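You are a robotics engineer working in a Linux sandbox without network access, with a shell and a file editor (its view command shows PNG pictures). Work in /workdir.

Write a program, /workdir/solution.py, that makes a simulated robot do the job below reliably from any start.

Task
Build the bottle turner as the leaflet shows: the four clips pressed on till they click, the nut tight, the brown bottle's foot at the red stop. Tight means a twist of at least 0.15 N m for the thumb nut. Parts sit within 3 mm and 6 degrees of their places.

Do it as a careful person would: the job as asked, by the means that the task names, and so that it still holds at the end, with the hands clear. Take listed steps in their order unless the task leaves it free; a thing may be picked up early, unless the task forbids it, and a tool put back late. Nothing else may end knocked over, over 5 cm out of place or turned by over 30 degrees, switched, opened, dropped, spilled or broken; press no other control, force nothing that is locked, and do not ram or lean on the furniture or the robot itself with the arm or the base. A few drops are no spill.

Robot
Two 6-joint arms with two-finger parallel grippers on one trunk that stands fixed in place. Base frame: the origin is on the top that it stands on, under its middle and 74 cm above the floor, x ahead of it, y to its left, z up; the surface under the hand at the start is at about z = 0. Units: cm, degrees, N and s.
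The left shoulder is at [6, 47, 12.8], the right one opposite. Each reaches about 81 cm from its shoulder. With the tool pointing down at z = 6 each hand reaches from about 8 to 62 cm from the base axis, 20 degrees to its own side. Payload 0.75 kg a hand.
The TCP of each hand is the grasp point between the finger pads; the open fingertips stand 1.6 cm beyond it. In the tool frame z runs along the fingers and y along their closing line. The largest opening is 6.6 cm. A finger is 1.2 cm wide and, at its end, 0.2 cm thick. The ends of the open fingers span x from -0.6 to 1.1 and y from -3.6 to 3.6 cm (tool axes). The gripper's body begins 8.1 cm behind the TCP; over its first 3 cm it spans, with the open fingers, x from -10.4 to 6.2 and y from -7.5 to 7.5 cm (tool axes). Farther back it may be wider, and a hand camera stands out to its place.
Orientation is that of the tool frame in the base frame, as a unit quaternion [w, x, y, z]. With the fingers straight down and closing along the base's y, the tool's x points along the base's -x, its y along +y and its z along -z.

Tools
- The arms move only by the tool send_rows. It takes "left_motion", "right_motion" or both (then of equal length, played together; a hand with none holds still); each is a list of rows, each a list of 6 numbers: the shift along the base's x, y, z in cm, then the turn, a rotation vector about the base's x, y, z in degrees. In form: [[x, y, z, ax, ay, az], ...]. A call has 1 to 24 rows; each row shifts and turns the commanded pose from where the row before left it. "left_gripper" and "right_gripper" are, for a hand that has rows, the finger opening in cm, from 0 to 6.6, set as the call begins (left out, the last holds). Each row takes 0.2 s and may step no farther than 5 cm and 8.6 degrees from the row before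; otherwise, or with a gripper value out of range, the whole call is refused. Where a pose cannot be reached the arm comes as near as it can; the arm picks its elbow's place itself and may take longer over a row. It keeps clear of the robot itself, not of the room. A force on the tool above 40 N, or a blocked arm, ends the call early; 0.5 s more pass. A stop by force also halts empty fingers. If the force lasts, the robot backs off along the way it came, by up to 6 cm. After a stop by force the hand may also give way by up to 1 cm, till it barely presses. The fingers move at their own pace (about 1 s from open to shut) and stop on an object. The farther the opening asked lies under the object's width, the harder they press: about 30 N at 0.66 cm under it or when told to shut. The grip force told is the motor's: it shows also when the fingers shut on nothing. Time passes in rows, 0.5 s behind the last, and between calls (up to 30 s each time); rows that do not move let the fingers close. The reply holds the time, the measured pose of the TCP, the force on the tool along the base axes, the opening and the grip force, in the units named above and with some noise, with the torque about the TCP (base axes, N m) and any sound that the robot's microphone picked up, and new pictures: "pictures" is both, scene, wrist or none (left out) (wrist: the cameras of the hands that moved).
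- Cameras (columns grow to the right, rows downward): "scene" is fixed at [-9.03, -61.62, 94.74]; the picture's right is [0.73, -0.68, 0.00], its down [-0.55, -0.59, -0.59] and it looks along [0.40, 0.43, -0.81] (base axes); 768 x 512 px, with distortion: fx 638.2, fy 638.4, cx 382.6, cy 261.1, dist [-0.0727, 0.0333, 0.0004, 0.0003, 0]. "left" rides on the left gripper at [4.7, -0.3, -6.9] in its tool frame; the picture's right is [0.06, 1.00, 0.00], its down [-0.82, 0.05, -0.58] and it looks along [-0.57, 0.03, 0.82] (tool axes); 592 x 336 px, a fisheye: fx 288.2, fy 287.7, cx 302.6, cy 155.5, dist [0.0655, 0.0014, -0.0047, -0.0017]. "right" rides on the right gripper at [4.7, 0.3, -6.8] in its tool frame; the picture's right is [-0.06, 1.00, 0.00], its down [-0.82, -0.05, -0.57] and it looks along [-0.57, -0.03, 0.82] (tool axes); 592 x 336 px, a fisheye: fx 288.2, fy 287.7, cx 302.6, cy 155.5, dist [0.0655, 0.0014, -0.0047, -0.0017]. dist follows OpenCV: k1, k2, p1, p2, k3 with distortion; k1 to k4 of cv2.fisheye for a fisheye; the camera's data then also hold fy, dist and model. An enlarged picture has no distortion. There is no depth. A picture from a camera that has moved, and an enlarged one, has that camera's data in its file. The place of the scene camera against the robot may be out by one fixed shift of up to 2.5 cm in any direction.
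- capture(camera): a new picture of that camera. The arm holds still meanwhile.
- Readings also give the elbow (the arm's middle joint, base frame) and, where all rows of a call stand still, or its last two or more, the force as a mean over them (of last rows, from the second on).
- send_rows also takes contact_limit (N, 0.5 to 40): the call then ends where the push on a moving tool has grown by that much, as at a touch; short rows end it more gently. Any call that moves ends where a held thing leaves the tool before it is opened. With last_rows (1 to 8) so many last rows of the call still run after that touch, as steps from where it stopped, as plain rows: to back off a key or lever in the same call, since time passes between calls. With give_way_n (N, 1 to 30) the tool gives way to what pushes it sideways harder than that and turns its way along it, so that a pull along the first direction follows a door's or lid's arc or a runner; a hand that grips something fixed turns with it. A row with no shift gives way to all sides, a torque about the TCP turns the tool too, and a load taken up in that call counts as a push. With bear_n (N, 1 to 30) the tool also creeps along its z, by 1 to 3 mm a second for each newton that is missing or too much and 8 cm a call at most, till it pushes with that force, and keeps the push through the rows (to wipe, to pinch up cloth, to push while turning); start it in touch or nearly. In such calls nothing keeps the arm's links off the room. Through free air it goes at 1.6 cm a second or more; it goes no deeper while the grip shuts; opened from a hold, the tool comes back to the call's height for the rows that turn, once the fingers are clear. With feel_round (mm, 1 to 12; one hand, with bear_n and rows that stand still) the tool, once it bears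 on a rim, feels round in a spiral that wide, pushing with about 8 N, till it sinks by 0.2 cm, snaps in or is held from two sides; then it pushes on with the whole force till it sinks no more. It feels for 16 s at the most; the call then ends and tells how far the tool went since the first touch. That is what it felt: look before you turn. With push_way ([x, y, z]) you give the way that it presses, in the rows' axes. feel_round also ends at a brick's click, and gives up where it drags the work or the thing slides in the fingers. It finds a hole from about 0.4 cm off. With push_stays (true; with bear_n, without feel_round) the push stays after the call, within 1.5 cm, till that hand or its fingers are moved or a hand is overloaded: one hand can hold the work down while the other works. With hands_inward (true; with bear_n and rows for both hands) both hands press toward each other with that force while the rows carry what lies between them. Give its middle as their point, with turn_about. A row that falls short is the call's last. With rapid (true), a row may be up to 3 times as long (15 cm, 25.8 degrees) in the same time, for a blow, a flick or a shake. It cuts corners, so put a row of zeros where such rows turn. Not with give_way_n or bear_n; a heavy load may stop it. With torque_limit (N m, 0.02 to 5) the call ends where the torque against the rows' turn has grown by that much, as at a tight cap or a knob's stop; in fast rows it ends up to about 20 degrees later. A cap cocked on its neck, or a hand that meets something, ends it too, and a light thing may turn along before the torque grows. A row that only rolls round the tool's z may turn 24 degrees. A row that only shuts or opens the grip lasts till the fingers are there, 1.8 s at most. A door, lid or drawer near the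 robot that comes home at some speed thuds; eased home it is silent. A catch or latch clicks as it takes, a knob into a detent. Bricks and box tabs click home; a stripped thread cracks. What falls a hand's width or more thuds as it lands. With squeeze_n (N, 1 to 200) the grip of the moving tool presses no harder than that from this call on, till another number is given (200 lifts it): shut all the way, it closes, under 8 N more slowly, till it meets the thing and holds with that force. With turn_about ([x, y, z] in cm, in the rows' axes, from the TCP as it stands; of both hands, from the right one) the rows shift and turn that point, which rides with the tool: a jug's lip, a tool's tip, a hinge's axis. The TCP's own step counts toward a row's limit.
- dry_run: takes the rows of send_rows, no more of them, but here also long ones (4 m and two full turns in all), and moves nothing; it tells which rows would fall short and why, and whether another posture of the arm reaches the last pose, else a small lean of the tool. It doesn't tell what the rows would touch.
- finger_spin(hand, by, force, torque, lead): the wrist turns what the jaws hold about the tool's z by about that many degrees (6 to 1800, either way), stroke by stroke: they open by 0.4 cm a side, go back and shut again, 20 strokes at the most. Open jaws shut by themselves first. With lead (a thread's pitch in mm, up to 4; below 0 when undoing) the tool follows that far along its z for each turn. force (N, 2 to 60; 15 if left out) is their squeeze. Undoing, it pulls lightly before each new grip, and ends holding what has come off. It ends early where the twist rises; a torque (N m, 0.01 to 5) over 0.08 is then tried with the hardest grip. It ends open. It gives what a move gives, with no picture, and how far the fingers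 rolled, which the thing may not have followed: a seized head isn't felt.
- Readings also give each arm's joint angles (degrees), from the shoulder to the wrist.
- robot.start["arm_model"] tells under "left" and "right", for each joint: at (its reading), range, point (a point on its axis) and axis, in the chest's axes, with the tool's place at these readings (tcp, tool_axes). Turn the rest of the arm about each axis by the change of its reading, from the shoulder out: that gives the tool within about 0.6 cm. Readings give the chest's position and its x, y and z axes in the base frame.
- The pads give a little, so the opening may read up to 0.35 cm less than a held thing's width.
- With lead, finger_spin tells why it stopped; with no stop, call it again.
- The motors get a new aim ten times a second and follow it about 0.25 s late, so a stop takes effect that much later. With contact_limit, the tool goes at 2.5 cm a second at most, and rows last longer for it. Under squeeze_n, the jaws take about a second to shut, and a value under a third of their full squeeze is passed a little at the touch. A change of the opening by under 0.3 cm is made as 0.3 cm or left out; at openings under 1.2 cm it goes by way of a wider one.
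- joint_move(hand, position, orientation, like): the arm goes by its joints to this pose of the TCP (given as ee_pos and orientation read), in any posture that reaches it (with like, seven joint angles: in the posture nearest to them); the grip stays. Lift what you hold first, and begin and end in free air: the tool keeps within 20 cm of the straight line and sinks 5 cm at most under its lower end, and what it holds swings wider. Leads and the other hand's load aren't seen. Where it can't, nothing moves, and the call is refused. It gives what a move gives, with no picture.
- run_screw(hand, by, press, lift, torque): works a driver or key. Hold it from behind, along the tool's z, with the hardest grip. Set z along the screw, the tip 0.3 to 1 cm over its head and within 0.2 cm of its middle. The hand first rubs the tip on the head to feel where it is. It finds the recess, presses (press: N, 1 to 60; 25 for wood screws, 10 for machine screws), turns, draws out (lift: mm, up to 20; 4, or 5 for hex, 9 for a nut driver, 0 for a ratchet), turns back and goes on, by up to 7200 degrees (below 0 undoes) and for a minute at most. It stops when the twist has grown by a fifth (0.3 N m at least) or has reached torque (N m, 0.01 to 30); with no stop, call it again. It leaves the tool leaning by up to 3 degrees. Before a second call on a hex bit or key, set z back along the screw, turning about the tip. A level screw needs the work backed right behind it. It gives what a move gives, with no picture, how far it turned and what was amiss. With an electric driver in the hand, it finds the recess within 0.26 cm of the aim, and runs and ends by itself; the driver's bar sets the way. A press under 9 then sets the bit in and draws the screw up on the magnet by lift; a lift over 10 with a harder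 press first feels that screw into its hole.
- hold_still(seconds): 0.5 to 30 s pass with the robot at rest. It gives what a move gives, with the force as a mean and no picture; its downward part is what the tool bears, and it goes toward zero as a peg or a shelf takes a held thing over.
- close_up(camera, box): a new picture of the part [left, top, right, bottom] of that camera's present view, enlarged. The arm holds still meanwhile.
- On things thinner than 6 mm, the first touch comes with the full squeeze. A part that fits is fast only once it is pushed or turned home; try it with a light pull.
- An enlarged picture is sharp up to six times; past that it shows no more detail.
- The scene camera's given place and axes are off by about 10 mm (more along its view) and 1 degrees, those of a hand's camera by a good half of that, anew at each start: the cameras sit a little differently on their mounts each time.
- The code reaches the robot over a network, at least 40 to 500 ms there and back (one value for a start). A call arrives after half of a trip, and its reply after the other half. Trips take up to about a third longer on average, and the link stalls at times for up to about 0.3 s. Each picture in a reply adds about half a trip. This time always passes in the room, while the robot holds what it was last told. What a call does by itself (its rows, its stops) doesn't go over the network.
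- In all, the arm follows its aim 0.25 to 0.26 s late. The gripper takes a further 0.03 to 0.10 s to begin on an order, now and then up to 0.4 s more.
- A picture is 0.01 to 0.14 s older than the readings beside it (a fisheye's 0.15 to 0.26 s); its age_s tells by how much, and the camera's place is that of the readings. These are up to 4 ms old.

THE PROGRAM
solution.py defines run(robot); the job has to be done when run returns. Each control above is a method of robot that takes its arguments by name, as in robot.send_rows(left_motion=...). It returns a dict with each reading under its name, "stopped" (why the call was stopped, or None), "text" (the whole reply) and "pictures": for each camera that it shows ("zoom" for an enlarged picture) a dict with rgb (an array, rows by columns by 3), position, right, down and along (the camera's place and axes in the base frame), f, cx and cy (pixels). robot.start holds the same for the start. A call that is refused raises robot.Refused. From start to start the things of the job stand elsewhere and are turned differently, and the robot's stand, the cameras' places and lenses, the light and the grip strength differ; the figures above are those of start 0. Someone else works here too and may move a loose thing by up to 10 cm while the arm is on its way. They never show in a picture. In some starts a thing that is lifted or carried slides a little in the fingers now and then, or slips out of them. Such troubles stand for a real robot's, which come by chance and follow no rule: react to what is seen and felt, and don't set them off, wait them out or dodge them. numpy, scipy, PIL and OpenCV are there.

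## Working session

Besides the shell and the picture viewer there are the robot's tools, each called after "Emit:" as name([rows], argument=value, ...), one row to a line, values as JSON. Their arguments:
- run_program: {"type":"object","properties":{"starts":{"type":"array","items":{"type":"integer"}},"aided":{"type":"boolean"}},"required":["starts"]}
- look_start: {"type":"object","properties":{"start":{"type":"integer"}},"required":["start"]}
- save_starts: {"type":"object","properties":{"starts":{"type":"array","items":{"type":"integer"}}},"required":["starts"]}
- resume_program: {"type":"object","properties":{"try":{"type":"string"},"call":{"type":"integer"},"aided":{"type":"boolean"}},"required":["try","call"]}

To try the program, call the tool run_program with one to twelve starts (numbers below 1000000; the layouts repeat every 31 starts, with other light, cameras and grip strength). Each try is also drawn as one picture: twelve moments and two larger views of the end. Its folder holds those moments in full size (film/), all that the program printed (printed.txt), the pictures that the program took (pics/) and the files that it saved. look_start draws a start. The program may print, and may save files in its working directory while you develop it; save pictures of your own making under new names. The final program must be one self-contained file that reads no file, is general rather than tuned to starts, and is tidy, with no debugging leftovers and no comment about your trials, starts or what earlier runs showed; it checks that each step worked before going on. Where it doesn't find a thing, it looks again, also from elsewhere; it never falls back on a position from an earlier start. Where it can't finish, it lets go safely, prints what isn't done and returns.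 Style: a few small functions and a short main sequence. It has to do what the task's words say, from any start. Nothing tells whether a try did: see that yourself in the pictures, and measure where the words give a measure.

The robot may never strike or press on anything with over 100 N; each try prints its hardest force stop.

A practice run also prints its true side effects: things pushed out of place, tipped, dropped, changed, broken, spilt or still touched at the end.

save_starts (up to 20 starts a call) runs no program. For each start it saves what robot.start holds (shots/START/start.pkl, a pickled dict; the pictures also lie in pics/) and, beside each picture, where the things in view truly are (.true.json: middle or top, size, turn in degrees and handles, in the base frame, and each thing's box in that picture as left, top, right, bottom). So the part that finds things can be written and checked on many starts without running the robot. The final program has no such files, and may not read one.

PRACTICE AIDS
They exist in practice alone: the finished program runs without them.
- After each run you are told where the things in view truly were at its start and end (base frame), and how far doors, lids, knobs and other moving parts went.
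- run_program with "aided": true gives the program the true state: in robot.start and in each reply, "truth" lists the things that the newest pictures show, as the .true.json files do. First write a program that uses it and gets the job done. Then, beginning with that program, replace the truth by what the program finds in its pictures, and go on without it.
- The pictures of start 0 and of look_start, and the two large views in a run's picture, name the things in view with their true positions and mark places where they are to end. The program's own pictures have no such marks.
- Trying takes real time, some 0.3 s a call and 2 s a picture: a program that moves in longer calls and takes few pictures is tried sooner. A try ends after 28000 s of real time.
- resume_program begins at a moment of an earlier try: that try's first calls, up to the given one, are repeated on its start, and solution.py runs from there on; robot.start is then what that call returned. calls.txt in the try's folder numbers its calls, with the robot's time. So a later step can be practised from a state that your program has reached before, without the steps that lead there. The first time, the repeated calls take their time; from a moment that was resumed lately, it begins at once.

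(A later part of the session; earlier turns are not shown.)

```bash
cd /workdir; wc -l src/*.py; ls runs | tail -5
```

```text
  162 src/a_geometry.py
  195 src/b_vision.py
   87 src/c_parts.py
  126 src/d_arm.py
   32 src/e_find.py
  115 src/f_hand.py
  129 src/g_bench.py
  132 src/h_survey.py
  235 src/i_work.py
   50 src/j_main.py
 1263 total
024_start11
025_start4
026_start4
027_start12
027_start3
```

```bash
cd /workdir; cat src/a_geometry.py src/b_vision.py src/c_parts.py
```

```text
from collections import namedtuple
from functools import lru_cache
from itertools import product

import cv2
import numpy as np
from scipy.optimize import least_squares
from scipy.spatial.transform import Rotation

# ---------------------------------------------------------------- geometry (cm, degrees)


def unit(v):
    v = np.asarray(v, float)
    return v / np.maximum(np.linalg.norm(v, axis=-1, keepdims=True), 1e-12)


def frame(shift=(0, 0, 0), turn=(0, 0, 0)):
    pose = np.eye(4)
    pose[:3, :3] = cv2.Rodrigues(np.radians(np.asarray(turn, float)))[0]
    pose[:3, 3] = shift
    return pose


def about_y(angle):
    return frame(turn=(0, angle, 0))


def about_z(angle):
    return frame(turn=(0, 0, angle))


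ALONG_X = about_y(90)


def from_axes(axes, origin):
    u, _, v = np.linalg.svd(np.transpose(axes))
    pose = frame(origin)
    pose[:3, :3] = u @ v
    return pose


def inv(pose):
    back = np.eye(4)
    back[:3, :3] = pose[:3, :3].T
    back[:3, 3] = -pose[:3, :3].T @ pose[:3, 3]
    return back


def apply(pose, points):
    return np.asarray(points, float) @ pose[:3, :3].T + pose[:3, 3]


def gap(a, b):
    """The shift and turn, in the outer axes, that take pose a to pose b."""
    turn = Rotation.from_matrix(b[:3, :3] @ a[:3, :3].T).as_rotvec(degrees=True)
    return np.r_[b[:3, 3] - a[:3, 3], turn]


def moved(pose, shift=(0, 0, 0), turn=(0, 0, 0)):
    """The pose shifted, and turned about its own origin, in the outer axes."""
    new = frame(turn=turn) @ pose
    new[:3, 3] = pose[:3, 3] + shift
    return new


def heading_of(pose):
    return np.degrees(np.arctan2(pose[1, 0] - pose[0, 1], pose[0, 0] + pose[1, 1]))


def spread(pose, pivot, shift, turn):
    """Covariance, in the axes of pose, of errors that are given in the frame pivot."""
    link = inv(pose) @ pivot
    carry = np.kron(np.eye(2), link[:3, :3])
    carry[:3, 3:] = np.radians(np.cross(link[:3, 3], link[:3, :3].T).T)
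    sigmas = np.r_[np.broadcast_to(shift, 3), np.broadcast_to(turn, 3)]
    return carry @ np.diag(sigmas ** 2) @ carry.T


def rect(width, depth, z, x=0, y=0, radius=0):
    angles = np.linspace(0, np.pi / 2, 5 if radius else 1)
    return np.array([[x + a * (width / 2 - radius) + radius * np.cos(t),
                      y + b * (depth / 2 - radius) + radius * np.sin(t), z]
                     for k, (a, b) in enumerate([(1, 1), (-1, 1), (-1, -1), (1, -1)])
                     for t in angles + k * np.pi / 2])


def box(colour, low, high):
    (x, y, _), (width, depth, _) = np.add(low, high) / 2, np.subtract(high, low)
    return loft(colour, [rect(width, depth, z, x, y) for z in (low[2], high[2])])


def circle(diameter, z, x=0, y=0):
    t = np.arange(32) * np.pi / 16
    return np.c_[x + diameter / 2 * np.cos(t), y + diameter / 2 * np.sin(t), np.full(32, z)]


def loft(colour, rings, pose=np.eye(4)):
    """A stack of convex rings as (colour, edges, solids); an edge is two ends and two face normals."""
    ring = apply(pose, rings)
    ahead = np.roll(ring, -1, 1)
    side = unit(np.cross(ahead[1:] - ring[:-1], ring[1:] - ahead[:-1]))
    axis = np.tile(unit(np.cross(ring[0], ahead[0]).sum(0)), (1, ring.shape[1], 1))
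    faces = np.concatenate([-axis, side, axis])
    around = np.stack([ring, ahead, faces[:-1], faces[1:]], 2)
    along = np.stack([ring[:-1], ring[1:], side, np.roll(side, 1, 1)], 2)
    solids = []
    for k, normals in enumerate(side):
        normals = np.r_[normals, axis[0, :1], -axis[0, :1]]
        solids.append((normals, (normals @ np.r_[ring[k], ring[k + 1]].T).max(1)))
    return colour, np.r_[around.reshape(-1, 4, 3), along.reshape(-1, 4, 3)], solids


def turned(colour, profile, pose=np.eye(4)):
    return loft(colour, [circle(diameter, z) for diameter, z in profile], pose)


def rim(colour, ring, hole=True):
    """The border of an upward face, with the colour outside it (a hole) or inside it."""
    ahead = np.roll(ring, -1, 0)
    up = np.tile([0.0, 0.0, 1.0], (len(ring), 1))
    away = unit(np.cross(up, ahead - ring)) * (1 if hole else -1)
    return colour, np.stack([ring, ahead, up, away], 1), []


def band(colour, diameter, x, way):
    """The border of a painted band round the x axis; way points off the paint."""
    ring = apply(ALONG_X, circle(diameter, x))
    return colour, np.stack([ring, np.roll(ring, -1, 0), unit(ring * [0, 1, 1]), np.tile([way, 0, 0], (32, 1))], 1), []


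class Shape:
    """Convex solids, and points along their edges."""

    def __init__(self, step, *pieces):
        self.solids = [solid for piece in pieces for solid in piece[2]]
        edges = np.concatenate([piece[1] for piece in pieces])
        owner = np.concatenate([np.full(len(piece[1]), k) for k, piece in enumerate(pieces)])
        length = np.linalg.norm(edges[:, 1] - edges[:, 0], axis=1)
        count = np.maximum(np.round(length / step), 1).astype(int)
        part = np.concatenate([(np.arange(n) + 0.5) / n for n in count])
        start, end, one, two = np.repeat(edges, count, 0).transpose(1, 0, 2)
        owner = np.repeat(owner, count)
        points = start + part[:, None] * (end - start)
        is_rim = np.array([not piece[2] for piece in pieces])[owner]
        keep = is_rim | (self.distance(points + 0.01 * one) > 1e-4) & (self.distance(points + 0.01 * two) > 1e-4)
        self.points, self.way, self.one, self.two = points[keep], unit(end - start)[keep], one[keep], two[keep]
        self.is_rim = is_rim[keep]
        self.length = np.repeat(length / count, count)[keep]
        self.colour = np.array([piece[0] for piece in pieces])[owner[keep]]
        self.low, self.high = points.min(0), points.max(0)

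    def distance(self, points):
        return np.min([(points @ normals.T - limits).max(1) for normals, limits in self.solids], 0)

    def hides(self, eye, points, grow):
        hidden = np.zeros(len(points), bool)
        for normals, limits in self.solids:
            rate = (points - eye) @ normals.T
            at = (limits + grow - normals @ eye) / np.where(rate == 0, 1e-12, rate)
            hidden |= np.where(rate < 0, at, 0).max(1, initial=0) < np.where(rate >= 0, at, 1).min(1, initial=1)
        return hidden


# ---------------------------------------------------------------- fitting shapes to pictures


def ramp(x, low, high):
    return np.clip((x - low) / (high - low), 0, 1)


TABLE = (4, 64), (-62, 62)  # the stretch of x and y that is searched

# How much a pixel looks like each material, from a = log red/green, b = log blue/green, v = log green.
COLOURS = {
    "green": lambda a, b, v: ramp(a, -0.03, -0.22) * ramp(b, 0.15, 0) * ramp(v, 5.45, 5.3),
    "orange": lambda a, b, v: ramp(a, 0.15, 0.45) * ramp(b, -0.25, -0.45),
    "red": lambda a, b, v: ramp(a, 0.5, 0.85) * ramp(b, -0.65, -0.45),
    "brown": lambda a, b, v: ramp(a + 0.25 * b, 0.15, 0.35),
    "glass": lambda a, b, v: 0.8 * ramp(a, 0.05, 0.45) + 0.7 * ramp(v, 5.2, 4.3),
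    "blue": lambda a, b, v: ramp(b, 0.1, 0.3),
    "lit blue": lambda a, b, v: 2 * v + ramp(b, 0.1, 0.3),
    "yellow": lambda a, b, v: ramp(b + 0.8 * a, -0.35, -0.7),
    "wood": lambda a, b, v: ramp(b, -0.1, -0.3) * ramp(a, -0.25, -0.15) * ramp(v, 3.8, 4.4),
    "lit wood": lambda a, b, v: 2.5 * v + 1.5 * ramp(b, -0.05, -0.25),
    "black": lambda a, b, v: ramp(v, 5.1, 4.3) * ramp(np.hypot(a - 0.05, b + 0.05), 0.6, 0.2),
    "white": lambda a, b, v: 4 * cv2.dilate(v, np.ones((3, 3))),
    "paper": lambda a, b, v: 4 * v + 2 * b,
}


def sample(image, pixels):
    flat = pixels.reshape(len(pixels), -1, 2).astype(np.float32)
    values = cv2.remap(image, flat, None, cv2.INTER_LINEAR, borderMode=cv2.BORDER_REPLICATE)
    return values.reshape(pixels.shape[:-1] + image.shape[2:])


class Picture:
    """An enlarged (pinhole) picture, its camera's pose and its colour cast."""

    def __init__(self, data, pose, cast):
        self.image = cv2.GaussianBlur(np.asarray(data["rgb"], np.float32), (0, 0), 0.7)
        self.focal, self.centre, self.pose = data["f"], np.array([data["cx"], data["cy"]]), pose
        red, green, blue = cv2.split(np.log(self.image + 6))
        self.tints = red - green - np.float32(cast[0]), blue - green - np.float32(cast[1]), green
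        self.maps, self.data, self.cast = {}, data, cast

    def likeness(self, colour, blur=0):
        if (colour, blur) not in self.maps:
            self.maps[colour, blur] = (cv2.GaussianBlur(self.likeness(colour), (0, 0), blur) if blur
                                       else COLOURS[colour](*self.tints).astype(np.float32))
        return self.maps[colour, blur]

    def project(self, points):
        local = apply(inv(self.pose), points)
        return local[..., :2] / np.maximum(local[..., 2:], 1e-3) * self.focal + self.centre

    def shows(self, points, covers=()):
        """Which points lie in the picture and behind none of the (shape, pose) covers."""
        pixels = self.project(points)
        seen = (pixels > 4).all(1) & (pixels < np.array(self.image.shape[1::-1]) - 5).all(1)
        for shape, pose in covers:
            eye = apply(inv(pose), self.pose[:3, 3])
            seen[seen] = ~shape.hides(eye, apply(inv(pose), points[seen]), 0.08)
        return seen


class Outline:
    """A shape's visible edges: pixels, outward normals, and how the pixels follow the pose."""

    def __init__(self, picture, shape, pose, covers):
        eye = apply(inv(pose), picture.pose[:3, 3])
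        sight = unit(eye - shape.points)
        one, two = (shape.one * sight).sum(1), (shape.two * sight).sum(1)
        crease = (np.minimum(one, two) > 0.1) & ((shape.one * shape.two).sum(1) < 0.9)
        i = np.flatnonzero(np.where(shape.is_rim, one > 0.1, (one * two < 0) | crease) & (shape.colour != ""))
        i = i[~shape.hides(eye, shape.points[i], -0.01)]
        shown = picture.shows(apply(pose, shape.points[i]), covers)
        self.whole, i = shown.sum() / max(len(i), 1), i[shown]
        outward = shape.two[i] + shape.one[i] * ~shape.is_rim[i, None]
        backed = shape.hides(eye, 30 * (shape.points[i] + 0.03 * outward - eye) + eye, -0.01)
        self.colour = np.where(~shape.is_rim[i] & (crease[i] | backed), "any", shape.colour[i])
        self.index, self.points, self.border = i, shape.points[i], self.colour != "any"
        self.pixels = picture.project(apply(pose, self.points))
        self.motion = np.stack([picture.project(apply(pose @ frame(d[:3], d[3:]), self.points)) - self.pixels
                                for d in np.eye(6) * 1e-3], -1) * 1e3
        along = (self.motion[..., :3] * shape.way[i, None]).sum(-1)
        self.normal = unit(along[:, ::-1] * [1, -1])
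        self.normal *= np.sign(np.einsum("ni,nij,nj->n", self.normal, self.motion[..., :3], outward))[:, None]
        self.slope = np.einsum("ni,nij->nj", self.normal, self.motion)
        self.length = np.minimum(np.linalg.norm(along, axis=1) * shape.length[i], 12)

    def contrast(self, picture, pixels, width, blur=0):
        """The fall of the material's likeness across the outline, at pixels (points by trials by 2)."""
        fall = np.zeros(pixels.shape[:2])
        for colour in set(self.colour[self.border]):
            k, image = self.colour == colour, picture.likeness(colour, blur)
            step = width * self.normal[k, None]
            fall[k] = sample(image, pixels[k] - step) - sample(image, pixels[k] + step)
        return np.clip(fall, -1, 1)

    def offsets(self, picture, reach):
        """How far the picture's edges lie from the outline, and how clear they are (over 0.5: of the right colour)."""
        steps = np.arange(-reach - 2, reach + 3)
        line = self.pixels[:, None] + steps[:, None] * self.normal[:, None]
        beside = 1.3 * self.normal[:, None, ::-1] * [1, -1]
        rgb = sum(sample(picture.image, line + k * beside) for k in (-1, 0, 1)) / 3
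        steep = np.linalg.norm(rgb[:, 2:] - rgb[:, :-2], axis=2)
        peak = (steep[:, 1:-1] >= steep[:, 2:]) & (steep[:, 1:-1] >= steep[:, :-2])
        clear = peak * ramp(steep[:, 1:-1], 3, 9) * (0.5 + 0.5 * ramp(self.contrast(picture, line[:, 2:-2], 2.5), 0.08, 0.35))
        best = (clear * (1 + steep[:, 1:-1] / 300) * np.exp(-(steps[2:-2] / reach) ** 2)).argmax(1)
        rows = np.arange(len(best))
        before, at, after = (steep[rows, best + k] for k in range(3))
        fine = 0.5 * (before - after) / np.minimum(before - 2 * at + after, -1e-6)
        return steps[best + 2] + fine.clip(-1, 1), clear[rows, best]


def likely_steps(picture, outline, cov):
    """A few pose changes within cov that put the outline on its material's borders."""
    random = np.random.default_rng(0)
    root = np.linalg.cholesky(cov)
    motion, length = outline.motion @ root, outline.length * outline.border
    loose = np.sqrt((np.square(outline.slope @ root)).sum(1).mean())
    widest = max(2, np.linalg.norm(outline.pixels.std(0)) / 4)
    trials, jitter = np.zeros((1, 6)), 1.3
    while jitter * loose > 1.5 or len(trials) == 1:
        trials = np.r_[trials, trials[random.integers(len(trials), size=700)] + jitter * random.normal(size=(700, 6))]
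        width = 2 ** round(np.log2(np.clip(jitter * loose / 3, 2, min(widest, 16))))
        pixels = outline.pixels[:, None] + (motion @ trials.T).transpose(0, 2, 1)
        score = length @ outline.contrast(picture, pixels, width, width / 2) / length.sum()
        trials = trials[np.argsort(0.004 * (trials ** 2).sum(1) - score)[:20]]
        jitter *= 0.55
    return trials[[0, 4, 19]] @ root.T


class Fit:
    """A shape's pose in a picture; share is how much of its border was found, score counts all its edges."""

    def __init__(self, picture, shape, guess, cov, covers, step, reaches):
        self.pose, self.cov = guess @ frame(step[:3], step[3:]), cov
        self.share = self.score = self.seen = self.whole = 0.0
        prior = np.linalg.inv(cov)
        for reach in reaches:
            outline = Outline(picture, shape, self.pose, covers)
            if outline.border.sum() < 8:
                return
            offset, clear = outline.offsets(picture, reach)
            drift = gap(np.eye(4), inv(guess) @ self.pose)
            weight = clear ** 2 * outline.length / max(outline.length @ outline.border, 100) * 80
            step = np.zeros(6)
            for scale in np.maximum(reach * np.array([0.7, 0.35, 0.2, 0.1]), 0.6):
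                pull = outline.slope.T * weight / (1 + ((offset - outline.slope @ step) / scale) ** 2)
                self.cov = np.linalg.inv(prior + pull @ outline.slope)
                step = self.cov @ (pull @ offset - prior @ drift)
            self.pose = self.pose @ frame(step[:3], step[3:])
        miss = abs(offset - outline.slope @ step)
        self.seen, self.whole = outline.length @ outline.border, outline.whole
        self.share = (ramp(clear, 0.5, 1) * (miss < 1.5)) @ outline.length / self.seen
        edges = (np.sqrt(clear) / (1 + miss ** 2)) @ outline.length / outline.length.sum()
        self.score = 0.35 * self.share + 0.65 * edges - 0.0015 * drift @ prior @ drift


def fit(picture, shape, guess, cov, covers=()):
    """The best fit of the shape near the guessed pose."""
    outline = Outline(picture, shape, guess, covers)
    starts = [(np.zeros(6), (3, 3, 2))]
    if outline.border.sum() >= 8:
        starts += zip(likely_steps(picture, outline, cov), [(4, 3, 3, 2), (8, 5, 3, 2), (6, 4, 3, 2)])
    return max((Fit(picture, shape, guess, cov, covers, *start) for start in starts), key=lambda found: found.score)


def places(picture, colour, size, heights, covers, count):
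    """Likely (x, y, heading) of a patch of this colour and size on level planes, the best first."""
    cell = 0.25 if max(size) < 6 or colour == "white" else 0.5
    xs, ys = np.arange(*TABLE[0], cell), np.arange(*TABLE[1], cell)
    image, plan = picture.likeness(colour), 0
    if colour == "white":
        image = ramp(image - picture.likeness(colour, 4), 0.03, 0.3)
    for height in heights:
        plane = np.stack(np.meshgrid(xs, ys, [height], indexing="ij"), -1)[:, :, 0]
        seen = picture.shows(plane[::4, ::4].reshape(-1, 3), covers).reshape(-1, len(ys[::4]))
        plan += sample(image, picture.project(plane)).clip(0, 1) * cv2.resize(np.float32(seen), plane.shape[1::-1]) / len(heights)
    reach = int((np.hypot(*size) / 2 + 1.5) / cell)
    offsets = np.stack(np.meshgrid(*[np.arange(-reach, reach + 1) * cell] * 2, [0], indexing="ij"), -1)[:, :, 0]
    headings = range(0, 180, 10) if max(size) > 4 else [0]
    scores = []
    for heading in headings:
        out = (abs(apply(about_z(-heading), offsets)[..., :2]) - np.array(size) / 2).max(-1)
        inside = (out <= 0) & ((out > -0.4) | (colour != "white"))
        around = (out > 0.5) & (out < 1.5) | (out < -1) & (colour == "white")
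        scores.append(cv2.filter2D(plan, -1, inside / inside.sum() - 0.7 * around / around.sum()))
    score, found = np.max(scores, 0), []
    while len(found) < count and score.max() > 0.15:
        i, j = np.unravel_index(score.argmax(), score.shape)
        found.append((xs[i], ys[j], headings[np.argmax([s[i, j] for s in scores])]))
        score[np.linalg.norm(plane[..., :2] - found[-1][:2], axis=2) < max(2.2, max(size) / 5)] = 0
    return found


# ---------------------------------------------------------------- the hand and the parts


def fingers(width):
    pieces = []
    for way in (1, -1):
        sections = [(-8, -2.7, 2.6, 0.9, 3.0), (-5.5, -2.8, 3.0, 0.7, 2.9), (-3, -1.86, 1.69, 0.45, 2.16),
                    (1.55, -0.21, 0.78, 0, 0.165)]
        rings = [rect(x1 - x0, y1 - y0, z, (x0 + x1) / 2, way * (width + y0 + y1) / 2) for z, x0, x1, y0, y1 in sections]
        pieces += [loft("", rings[:3]), loft("black", rings[2:])]
    return pieces


class Kind:
    """A kind of thing: its shape and colour, how it lies ready, and how it is gripped.

    symmetry is the turn about z that leaves it as it was; each grip is a point, a heading and a width,
    and spare grips only serve to move it on the table;
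    depth is how far it goes down into its seat, on a slant along its x; play is its shift and turn there;
    support is what it lies ready on.
    """

    def __init__(self, name, *pieces, step=0.15, colour="", rest=0, symmetry=180, grips=(), spare_grips=(), depth=1.2,
                 slant=0, play=(0.04, 1), support=()):
        self.name, self.shape, self.colour, self.rests = name, Shape(step, *pieces), colour, [at(rest)]
        self.symmetry, self.grips, self.spare_grips = symmetry, list(grips), list(spare_grips)
        self.depth, self.slant, self.play = depth, slant, play
        self.turns = [about_z(turn) for turn in range(0, 360, symmetry)]
        self.support = support and Kind("support", *support, step=2)


def at(z, turn=(0, 0, 0)):
    return frame((0, 0, z), turn)


BLOCK_HOLES = [(3.4, 0.6), (3.4, -4.6), (-13.4, 0.6), (-13.4, -4.6)]
STAND = [turned("", [(7, -0.5), (7, 2)])]
BASE = Kind("base",
            loft("", [rect(32, 16, z, radius=0.8) for z in (0, 2.4)]),
            loft("", [rect(4.2, 3.8, z, 7.8, 5.5, 0.3) for z in (2.4, 4.6)]),
            rim("lit wood", rect(32, 16, 2.4, radius=0.8), hole=False),
            rim("lit wood", rect(4.2, 3.8, 4.6, 7.8, 5.5, 0.3), hole=False),
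            *(rim("lit wood", ring) for ring in [rect(1.46, 2.26, 2.4, x, y) for x, y in BLOCK_HOLES] + [
                circle(1.48, 2.4, -11, -2), rect(9.12, 5.72, 2.4, 10, -2), rect(2.26, 1.86, 4.6, 7.8, 5.5)]),
            step=0.25, colour="wood", symmetry=360)
PEG = Kind("stop peg", turned("any", [(1.4, 0), (1.4, 5.8)]), turned("red", [(1.8, 5.8), (1.8, 8.25), (1.5, 8.4)]),
           colour="red", rest=0.5, symmetry=20, grips=[((0, 0, 6.7), 0, 1.8)], support=STAND)
BLOCK = Kind("bearing block", loft("green", [rect(1.3, 2.1, 0), rect(1.4, 2.2, 0.05), rect(1.4, 2.2, 3.8)]),
             *(loft("green", [rect(1.4, 0.665, z, 0, way * 0.7675) for z in (3.8, 4.79)] + [rect(1.4, 0.41, 5, 0, way * 0.8)])
               for way in (1, -1)),
             colour="green", grips=[((0, 0, 3), 0, 2.2), ((0, 0, 3), 90, 1.4)])
ROLLER = Kind("roller", turned("black", [(2.65, -7.6), (2.8, -7.52), (2.8, 7.52), (2.65, 7.6)], ALONG_X),
              turned("any", [(0.8, -9.1), (0.8, 9.1)], ALONG_X),
              step=0.3, colour="black", rest=2.3, grips=[((0, 0, -0.45), 0, 2.8)], depth=2.2,
              support=[box("", (-10.5, -5, -2.3), (10.5, 5, -1.6)), box("", (7.8, -5, -1.6), (9.1, 5, 0.5)),
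                       box("", (-9.1, -5, -1.6), (-7.8, 5, 0.5))])
CLIP = Kind("clip", loft("orange", [rect(1.4, 2.9, 1.1), rect(1.4, 2.9, 1.35), rect(1.3, 2.8, 1.4)]),
            box("orange", (-0.7, 1.12, 0), (0.7, 1.45, 1.1)), box("orange", (-0.7, -1.45, 0), (0.7, -1.12, 1.1)),
            colour="orange", grips=[((0, 0, 0.8), 0, 2.9)], depth=1.1,
            spare_grips=[((0, y, 0.85), 90, 1.4) for y in (-1.1, 1.1)])
POST = Kind("hopper post", box("brown", (-1.1, -0.9, 0), (1.1, 0.9, 11.4)),
            loft("any", [rect(1.2, 1.2, 11.4), rect(1.2, 1.2, 12.35), rect(0.9, 0.9, 12.5)]),
            turned("any", [(0.6, 12.5), (0.6, 13.4)]),
            colour="brown", rest=0.5, grips=[((0, 0, 8.5), 0, 1.8), ((0, 0, 8.5), 90, 2.2)], depth=3.4, support=STAND)
PAN = Kind("catch pan", loft("", [rect(9, 5.6, z, radius=0.43) for z in (0, 3)]),
           rim("white", rect(9, 5.6, 3, radius=0.43), hole=False), rim("white", rect(8.44, 5.04, 3, radius=0.2)),
           colour="white", grips=[((0, 0, 2.1), 0, 5.6)])
BOTTLE = Kind("bottle",
              turned("glass", [(4.8, -10), (5.8, -9.4), (5.8, 0.9), (5.5, 1.4), (3.1, 3.7), (2.5, 8.6), (2.6, 10)], ALONG_X),
              band("blue", 5.8, 1.1, -1), band("blue", 4.3, 2.6, 1),
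              step=0.3, colour="glass", rest=3.7, symmetry=360, grips=[((-2, 0, -0.5), turn, 5.8) for turn in (0, 180)],
              depth=3.7, slant=0.2, support=[box("", (-11.5, -4, -3.7), (1, 4, -2.8))])
ARM = Kind("hopper arm", loft("blue", [rect(3, 10.7, z, 0, -3.85, 0.6) for z in (-0.6, 0.6)]),
           rim("lit blue", rect(1.3, 1.3, 0.6)), rim("lit blue", circle(1.95, 0.6, 0, -7.5)),
           colour="blue", rest=0.6, symmetry=360, grips=[((0, -1.35, 0.15), turn, 3) for turn in (90, 270)],
           spare_grips=[((0, y, 0.15), turn, 3) for y in (-4, -7) for turn in (90, 270)], depth=2, play=(0.15, (5, 1, 3)))
NUT = Kind("thumb nut", turned("yellow", [(2.55, 0), (2.52, 1.35)]), turned("", [(1.36, 1.35), (1.36, 1.74), (0.7, 1.87)]),
           rim("any", circle(1.36, 1.7)),
           colour="yellow", symmetry=20, grips=[((0, 0, 0.85), 0, 2.5)], depth=0.2)
HOPPER = Kind("hopper", turned("", [(1.8, 0), (1.8, 2.6)]), turned("yellow", [(2.8, 2.6), (5, 4.8), (5, 6.4)]),
              colour="yellow", rest=0.5, symmetry=20, grips=[((0, 0, 5.3), 0, 5)], depth=2, support=STAND)
LEAFLET = Kind("leaflet", loft("paper", [rect(0.2, 42.2, z) for z in (0, 30.3)], about_y(30)), step=0.5)
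EASEL = Kind("easel", loft("", [rect(20, 45, 0, 8.8), rect(3, 45, 27.5, 16)]), step=3)
PEDESTAL = Kind("pedestal", turned("", [(20, 0), (23, 3), (23, 8), (15, 12), (12, 18)]), step=5)
POLE = Kind("pole", turned("", [(10, 0), (10, 60)]), step=20)
```

```bash
cd /workdir; cat src/d_arm.py src/e_find.py src/f_hand.py
```

```text
# ---------------------------------------------------------------- the arms


GIVE = np.array([0.8, 0.24, 0.23, 1.4, 1.5, 3])  # how many degrees each joint gives under 1 N m
PAD = np.array([0.28, 0, 1.1])  # the point near the fingertips that grips


class Setback(Exception):
    """Something went wrong that a new look and a new try may mend."""


def pointing(place, heading=0, lean=0):
    """A tool pose that points down, then leans its wrist back from the heading, toward its camera."""
    return frame(place) @ about_z(heading) @ about_y(180 - lean)


def drag(joints):
    """By how many degrees each joint sags under its command, and by how many friction holds it back."""
    _, upper, elbow, twist, bend, _ = np.radians(joints)
    fore = upper + elbow
    weight = 0.92 * np.sin(upper) + 0.6 * np.sin(fore)
    sag = [0, 1.3 * weight, 0.37 * np.sin(fore), -0.5 * np.sin(twist) * np.sin(bend) * np.sin(fore),
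           0.6 * (np.cos(twist) * np.cos(bend) * np.sin(fore) + np.sin(bend) * np.cos(fore)), 0]
    return np.array(sag), np.array([0.18, 0.5 + 0.55 * abs(weight), 0.45, 0.2, 0.2, 0.2])


class Arm:
    """One arm's kinematics, and moves that allow for the friction and sag of its joints."""

    def __init__(self, robot, side):
        self.robot, self.side = robot, side
        model = robot.start["arm_model"][side]
        chain = np.array([model["point"][k] for k in (1, 3, 5)] + [model["tcp"]])
        self.shoulder = chain[0] + robot.start["chest position"]
        self.links = np.linalg.norm(np.diff(chain, axis=0), axis=1)
        self.heard = ""
        self.note(robot.start)
        self.limits = np.delete(model["range"], 2, 0).T
        self.limits[:, 1:3] += self.joints[1:3] - np.array(model["at"])[[1, 3]]
        self.command, self.command_known = moved(self.reading, (0, 0, 1)), False
        self.lag = np.zeros((6, 2))  # what drag() misses: a part that is steady and one that goes with the direction
        self.doubt = np.tile(np.diag([0.15, 0.1]) ** 2, (6, 1, 1))

    def forward(self, joints):
        """The poses of the elbow, the wrist and the tool."""
        waist, shoulder, elbow, twist, bend, roll = joints
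        upper, fore, hand = (frame((0, 0, length)) for length in self.links)
        at_elbow = frame(self.shoulder) @ about_z(waist) @ about_y(shoulder) @ upper @ about_y(elbow)
        return at_elbow, at_elbow @ fore, at_elbow @ fore @ about_z(twist) @ about_y(bend) @ about_z(roll) @ hand

    def inverse(self, pose):
        """Joint angles for a tool pose; beyond its reach the arm is left straight."""
        upper, fore, hand = self.links
        wrist = pose[:3, 3] - hand * pose[:3, 2] - self.shoulder
        elbow = np.arccos(np.clip((wrist @ wrist - upper ** 2 - fore ** 2) / (2 * upper * fore), -1, 1))
        shoulder = (np.arctan2(np.hypot(*wrist[:2]), wrist[2])
                    - np.arctan2(fore * np.sin(elbow), upper + fore * np.cos(elbow)))
        waist, shoulder, elbow = np.degrees([np.arctan2(wrist[1], wrist[0]), shoulder, elbow])
        rest = (about_z(waist) @ about_y(shoulder + elbow)).T @ pose
        return np.r_[waist, shoulder, elbow, np.degrees([np.arctan2(rest[1, 2], rest[0, 2]),
                                                         np.arccos(np.clip(rest[2, 2], -1, 1)),
                                                         np.arctan2(rest[2, 1], -rest[2, 0])])]

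    def note(self, reply):
        self.reply = reply
        self.reading = frame(reply[self.side + "_ee_pos"])
        self.reading[:3, :3] = Rotation.from_quat(np.roll(reply[self.side + "_orientation"], -1)).as_matrix()
        self.joints = self.inverse(self.reading)
        self.width = reply[self.side + "_gripper_width"]
        self.heard += " ".join(line for line in reply["text"].splitlines() if "heard" in line)

    def slack(self):
        """The command that holds the arm where it is."""
        return self.forward(self.joints - drag(self.joints)[0])[2]

    def yielding(self, joints, push):
        """How far the joints give when the fingertips bear down with this force."""
        heights = [apply(self.forward(joints + step)[2], PAD)[2] for step in np.eye(7, 6) * 0.01]
        return GIVE * push * np.degrees(heights[6] - np.array(heights[:6]))

    def send(self, rows, width=None, **options):
        if width is not None:
            options[self.side + "_gripper"] = float(width)
        for first in range(0, len(rows), 24):
            motion = [[float(x) for x in row] for row in rows[first:first + 24]]
            self.note(self.robot.send_rows(**{self.side + "_motion": motion}, **options))
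            for row in motion:
                self.command = moved(self.command, row[:3], row[3:])
            if self.reply["stopped"]:
                self.command, self.command_known = self.slack(), False
                return

    def pin_command(self):
        """In free air, make the commanded pose a known one again."""
        if not self.command_known:
            pose = self.slack()
            orientation = np.roll(Rotation.from_matrix(pose[:3, :3]).as_quat(), 1)
            self.note(self.robot.joint_move(hand=self.side, position=pose[:3, 3].tolist(), orientation=orientation.tolist()))
            self.command, self.command_known = pose, True

    def follow(self, path, free=True, push=0, **options):
        """Go through joint angles, each commanded ahead by the lag expected for its direction and the push."""
        rows, command, last, way = [], self.command, self.joints, np.zeros(6)
        travel = abs(path[-1] - self.joints).max()
        self.lag[:, 0] *= 0.6 if travel > 20 else 1
        for joints in path:
            way = np.where(abs(joints - last) > 0.04, np.sign(joints - last), way)
            sag, friction = drag(joints)
            aim = joints - sag + self.lag[:, 0] + way * (friction + self.lag[:, 1])
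            step = gap(command, self.forward(aim + (self.yielding(joints, push) if push else 0))[2])
            count = int(max(np.linalg.norm(step[:3]) / 4.9, np.linalg.norm(step[3:]) / 8.5)) + 1
            rows += [step / count] * count
            command, last = moved(command, step[:3], step[3:]), joints
        self.send(rows, **options)
        self.doubt += np.diag([0.08 + 0.003 * min(travel, 30), 0.01]) ** 2
        if free and self.command_known and not self.reply["stopped"]:
            self.learn(way, (last - self.joints).clip(-1, 1))

    def learn(self, way, short):
        for k in np.flatnonzero(way):
            mix = np.array([1, way[k]])
            gain = self.doubt[k] @ mix / (mix @ self.doubt[k] @ mix + 0.1 ** 2)
            self.lag[k] = (self.lag[k] + gain * short[k]).clip(-0.8, 0.8)
            self.doubt[k] -= np.outer(gain, mix @ self.doubt[k])


# ---------------------------------------------------------------- finding things


def colour_cast(data):
    """The camera's tint on the grey table: the commonest tint that is near grey."""
    red, green, blue = cv2.split(np.log(cv2.GaussianBlur(np.asarray(data["rgb"], np.float32), (0, 0), 2) + 6))
    tints = np.dstack([red - green, blue - green])[:len(green) // 2][green[:len(green) // 2] > 4.3]
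    cast = np.median(tints[tints[:, 0] - tints[:, 1] < np.percentile(tints[:, 0] - tints[:, 1], 60)], 0)
    for _ in range(3):
        cast = np.median(tints[np.linalg.norm(tints - cast, axis=1) < 0.08], 0)
    return cast


def candidates(picture, kind, covers, blur, count):
    """Fits of the kind at the likely places of a picture; blur is the doubt in the camera's pose."""
    for rest in kind.rests:
        points = apply(rest, kind.shape.points[np.isin(kind.shape.colour, [kind.colour, "lit " + kind.colour])])
        low, high = np.percentile(points, [1, 99], axis=0)
        size, middle = high - low, (high + low) / 2
        heights = middle[2] + (np.linspace(-0.25, 0.4, 4) * size[2] if size[2] > 2 * max(size[:2]) else np.zeros(1))
        for x, y, heading in places(picture, kind.colour, size[:2], heights, covers, count):
            step, doubt = (180, 4) if max(size[:2]) > 4 else (45, 14)
            guesses = [frame((x, y, 0)) @ about_z(heading + turn) @ frame(-middle * [1, 1, 0]) @ rest
                       for turn in range(0, kind.symmetry, step)]
            fits = []
            for guess in guesses:
                cov = spread(guess, frame(guess[:3, 3]), (0.5, 0.5, 0.1), (0.1, 0.1, doubt))
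                support = [(kind.support.shape, guess)] if kind.support and rest is kind.rests[0] else []
                fits.append(fit(picture, kind.shape, guess, cov + spread(guess, picture.pose, 0.2 * blur, blur), covers + support))
            yield max(fits, key=lambda found: found.score)


# ---------------------------------------------------------------- the hands and their cameras


WIDE, NEAR = [60, 0, 540, 336], [110, 0, 490, 336]  # parts of a hand camera's view
OPEN = 6.6
BODY = np.concatenate([np.stack(np.meshgrid(*(np.linspace(a, b, int((b - a) / 2.2) + 2) for a, b in spans)), -1).reshape(-1, 3)
                       for spans in [((-3.2, 3.2), (-8, 8), (-11.5, -7.6)), ((2.5, 6.7), (-1.7, 1.7), (-10.5, -7.4)),
                                     ((-13.5, -4), (-3.1, 3.1), (-15, -7.6)), ((-4.5, 4.5), (-3.5, 3.5), (-22, -13))]])


@lru_cache(None)
def finger_shape(width, step=0.1):
    return Shape(step, *fingers(width))


def camera_pose(data):
    return from_axes([data["right"], data["down"], data["along"]], data["position"])


class Hand(Arm):
    """An arm with its gripper and camera; its poses are corrected by the joints' offsets."""

    def __init__(self, robot, side):
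        super().__init__(robot, side)
        self.sign = 1 if side == "left" else -1
        self.offsets = np.zeros(6)
        self.told_mount = self.mount = inv(self.reading) @ camera_pose(robot.start["pictures"][side])
        self.cast = self.load = self.hold = self.held_width = None

    @property
    def pose(self):
        return self.forward(self.joints + self.offsets)[2]

    def solve(self, pose):
        return self.inverse(pose) - self.offsets

    def send(self, rows, **options):
        super().send(rows, **options)
        if self.load and self.width < self.held_width - 1:
            thing, self.load = self.load, None
            print("LOST", thing.kind.name, (self.pose @ self.hold)[:3, 3], self.reply["stopped"], self.heard)
            thing.pose = self.pose @ self.hold
            thing.lose()
            raise Setback(f"the {thing.kind.name} slipped out of the fingers")

    def strain(self, joints):
        """A cost that grows near the joints' limits and the arm's singular postures."""
        low, high = np.maximum(self.limits[0], [-175, -175, 14, -175, 8, -175]), self.limits[1]
        room = np.minimum(joints - low, high - joints)
        return np.inf if room.min() < 2 else np.sum(np.clip(1 - room / [25, 15, 30, 25, 25, 25], 0, 1) ** 2) + (joints[5] / 400) ** 2

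    def points(self, joints, width):
        """Points on the hand and under the forearm."""
        elbow, wrist, tool = self.forward(joints + self.offsets)
        forearm = np.linspace(elbow[:3, 3], wrist[:3, 3], 12) - [0, 0, 4]
        return np.r_[apply(tool, np.r_[finger_shape(round(width, 1), 0.7).points, BODY]), forearm]

    def look(self, box=WIDE):
        data = self.robot.close_up(camera=self.side, box=box)["pictures"]["zoom"]
        self.joints = self.inverse(camera_pose(data) @ inv(self.told_mount))
        if self.cast is None:
            self.cast = colour_cast(data)
            self.find_mount(Picture(data, self.mount, self.cast))
        picture = Picture(data, self.pose @ self.mount, self.cast)
        picture.fingers = [(finger_shape(round(self.width, 1)), self.pose)]
        if self.load:
            picture.fingers.append((self.load.kind.shape, self.sight_load(picture)))
        return picture

    def find_mount(self, picture):
        """Measure where the camera sits against the open fingers."""
        cov = spread(np.eye(4), self.mount, (0.35, 0.35, 0.5), 0.6)
        found = max((fit(picture, finger_shape(OPEN), frame(self.mount[:3, 2] * depth), cov)
                     for depth in (-1.8, -0.9, 0, 0.9, 1.8)), key=lambda each: each.score)
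        found = fit(picture, finger_shape(OPEN), found.pose, cov)
        if found.share > 0.7:
            self.mount = inv(found.pose) @ self.mount

    def sight_load(self, picture):
        """Measure how the load sits in the fingers; it may have slid down or turned."""
        def attempt(drop, shift, turn):
            guess = moved(self.pose @ self.hold, (0, 0, -drop))
            cov = spread(guess, self.pose @ frame(PAD), (shift, 0.08, shift), (1, turn, 1.5))
            return fit(picture, self.load.kind.shape, guess, cov, picture.fingers)

        found = attempt(0, 0.15, 2)
        drops = (0.3, 1.1, 1.9, 2.7) if self.load.kind.shape.high[2] > 4 else (0.3,)
        slid = max((attempt(drop, 0.4, 8) for drop in drops), key=lambda each: each.score)
        print("held %.2f %.2f %d" % (found.score, slid.score, found.seen), gap(self.hold, inv(self.pose) @ found.pose), gap(found.pose, slid.pose) if slid.score > found.score + 0.03 else "")
        self.load.pose = (slid if slid.score > found.score + 0.07 else found).pose
        self.hold = inv(self.pose) @ self.load.pose
        return self.load.pose

    def grip(self, width):
        self.send(np.zeros((2, 6)), squeeze_n=200, width=width)

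    def glide(self, pose, step=1.0, **options):
        """Go to a pose in a straight line."""
        start, way = self.pose, gap(self.pose, pose)
        count = int(max(np.linalg.norm(way[:3]) / step, np.linalg.norm(way[3:]) / 4)) + 1
        parts = np.minimum(np.arange(1, count + 2) / count, 1)
        self.follow([self.solve(moved(start, part * way[:3], part * way[3:])) for part in parts], **options)

    def settle(self, pose, within, point, tries=4):
        """Go to a pose, and correct it till this point of the tool stands over its place."""
        for k in range(tries):
            miss = apply(pose, point) - apply(self.pose, point)
            if np.linalg.norm(miss * [1, 1, 0.6]) < within and abs(gap(self.pose, pose)[3:]).max() < 1:
                break
            self.glide(pose)
            if self.reply["stopped"] or k > 0 and np.linalg.norm(gap(self.pose, pose)[:3]) > 0.8:
                raise Setback("the hand was held up on its way")
        print("  settle", k, apply(pose, point) - apply(self.pose, point))
```

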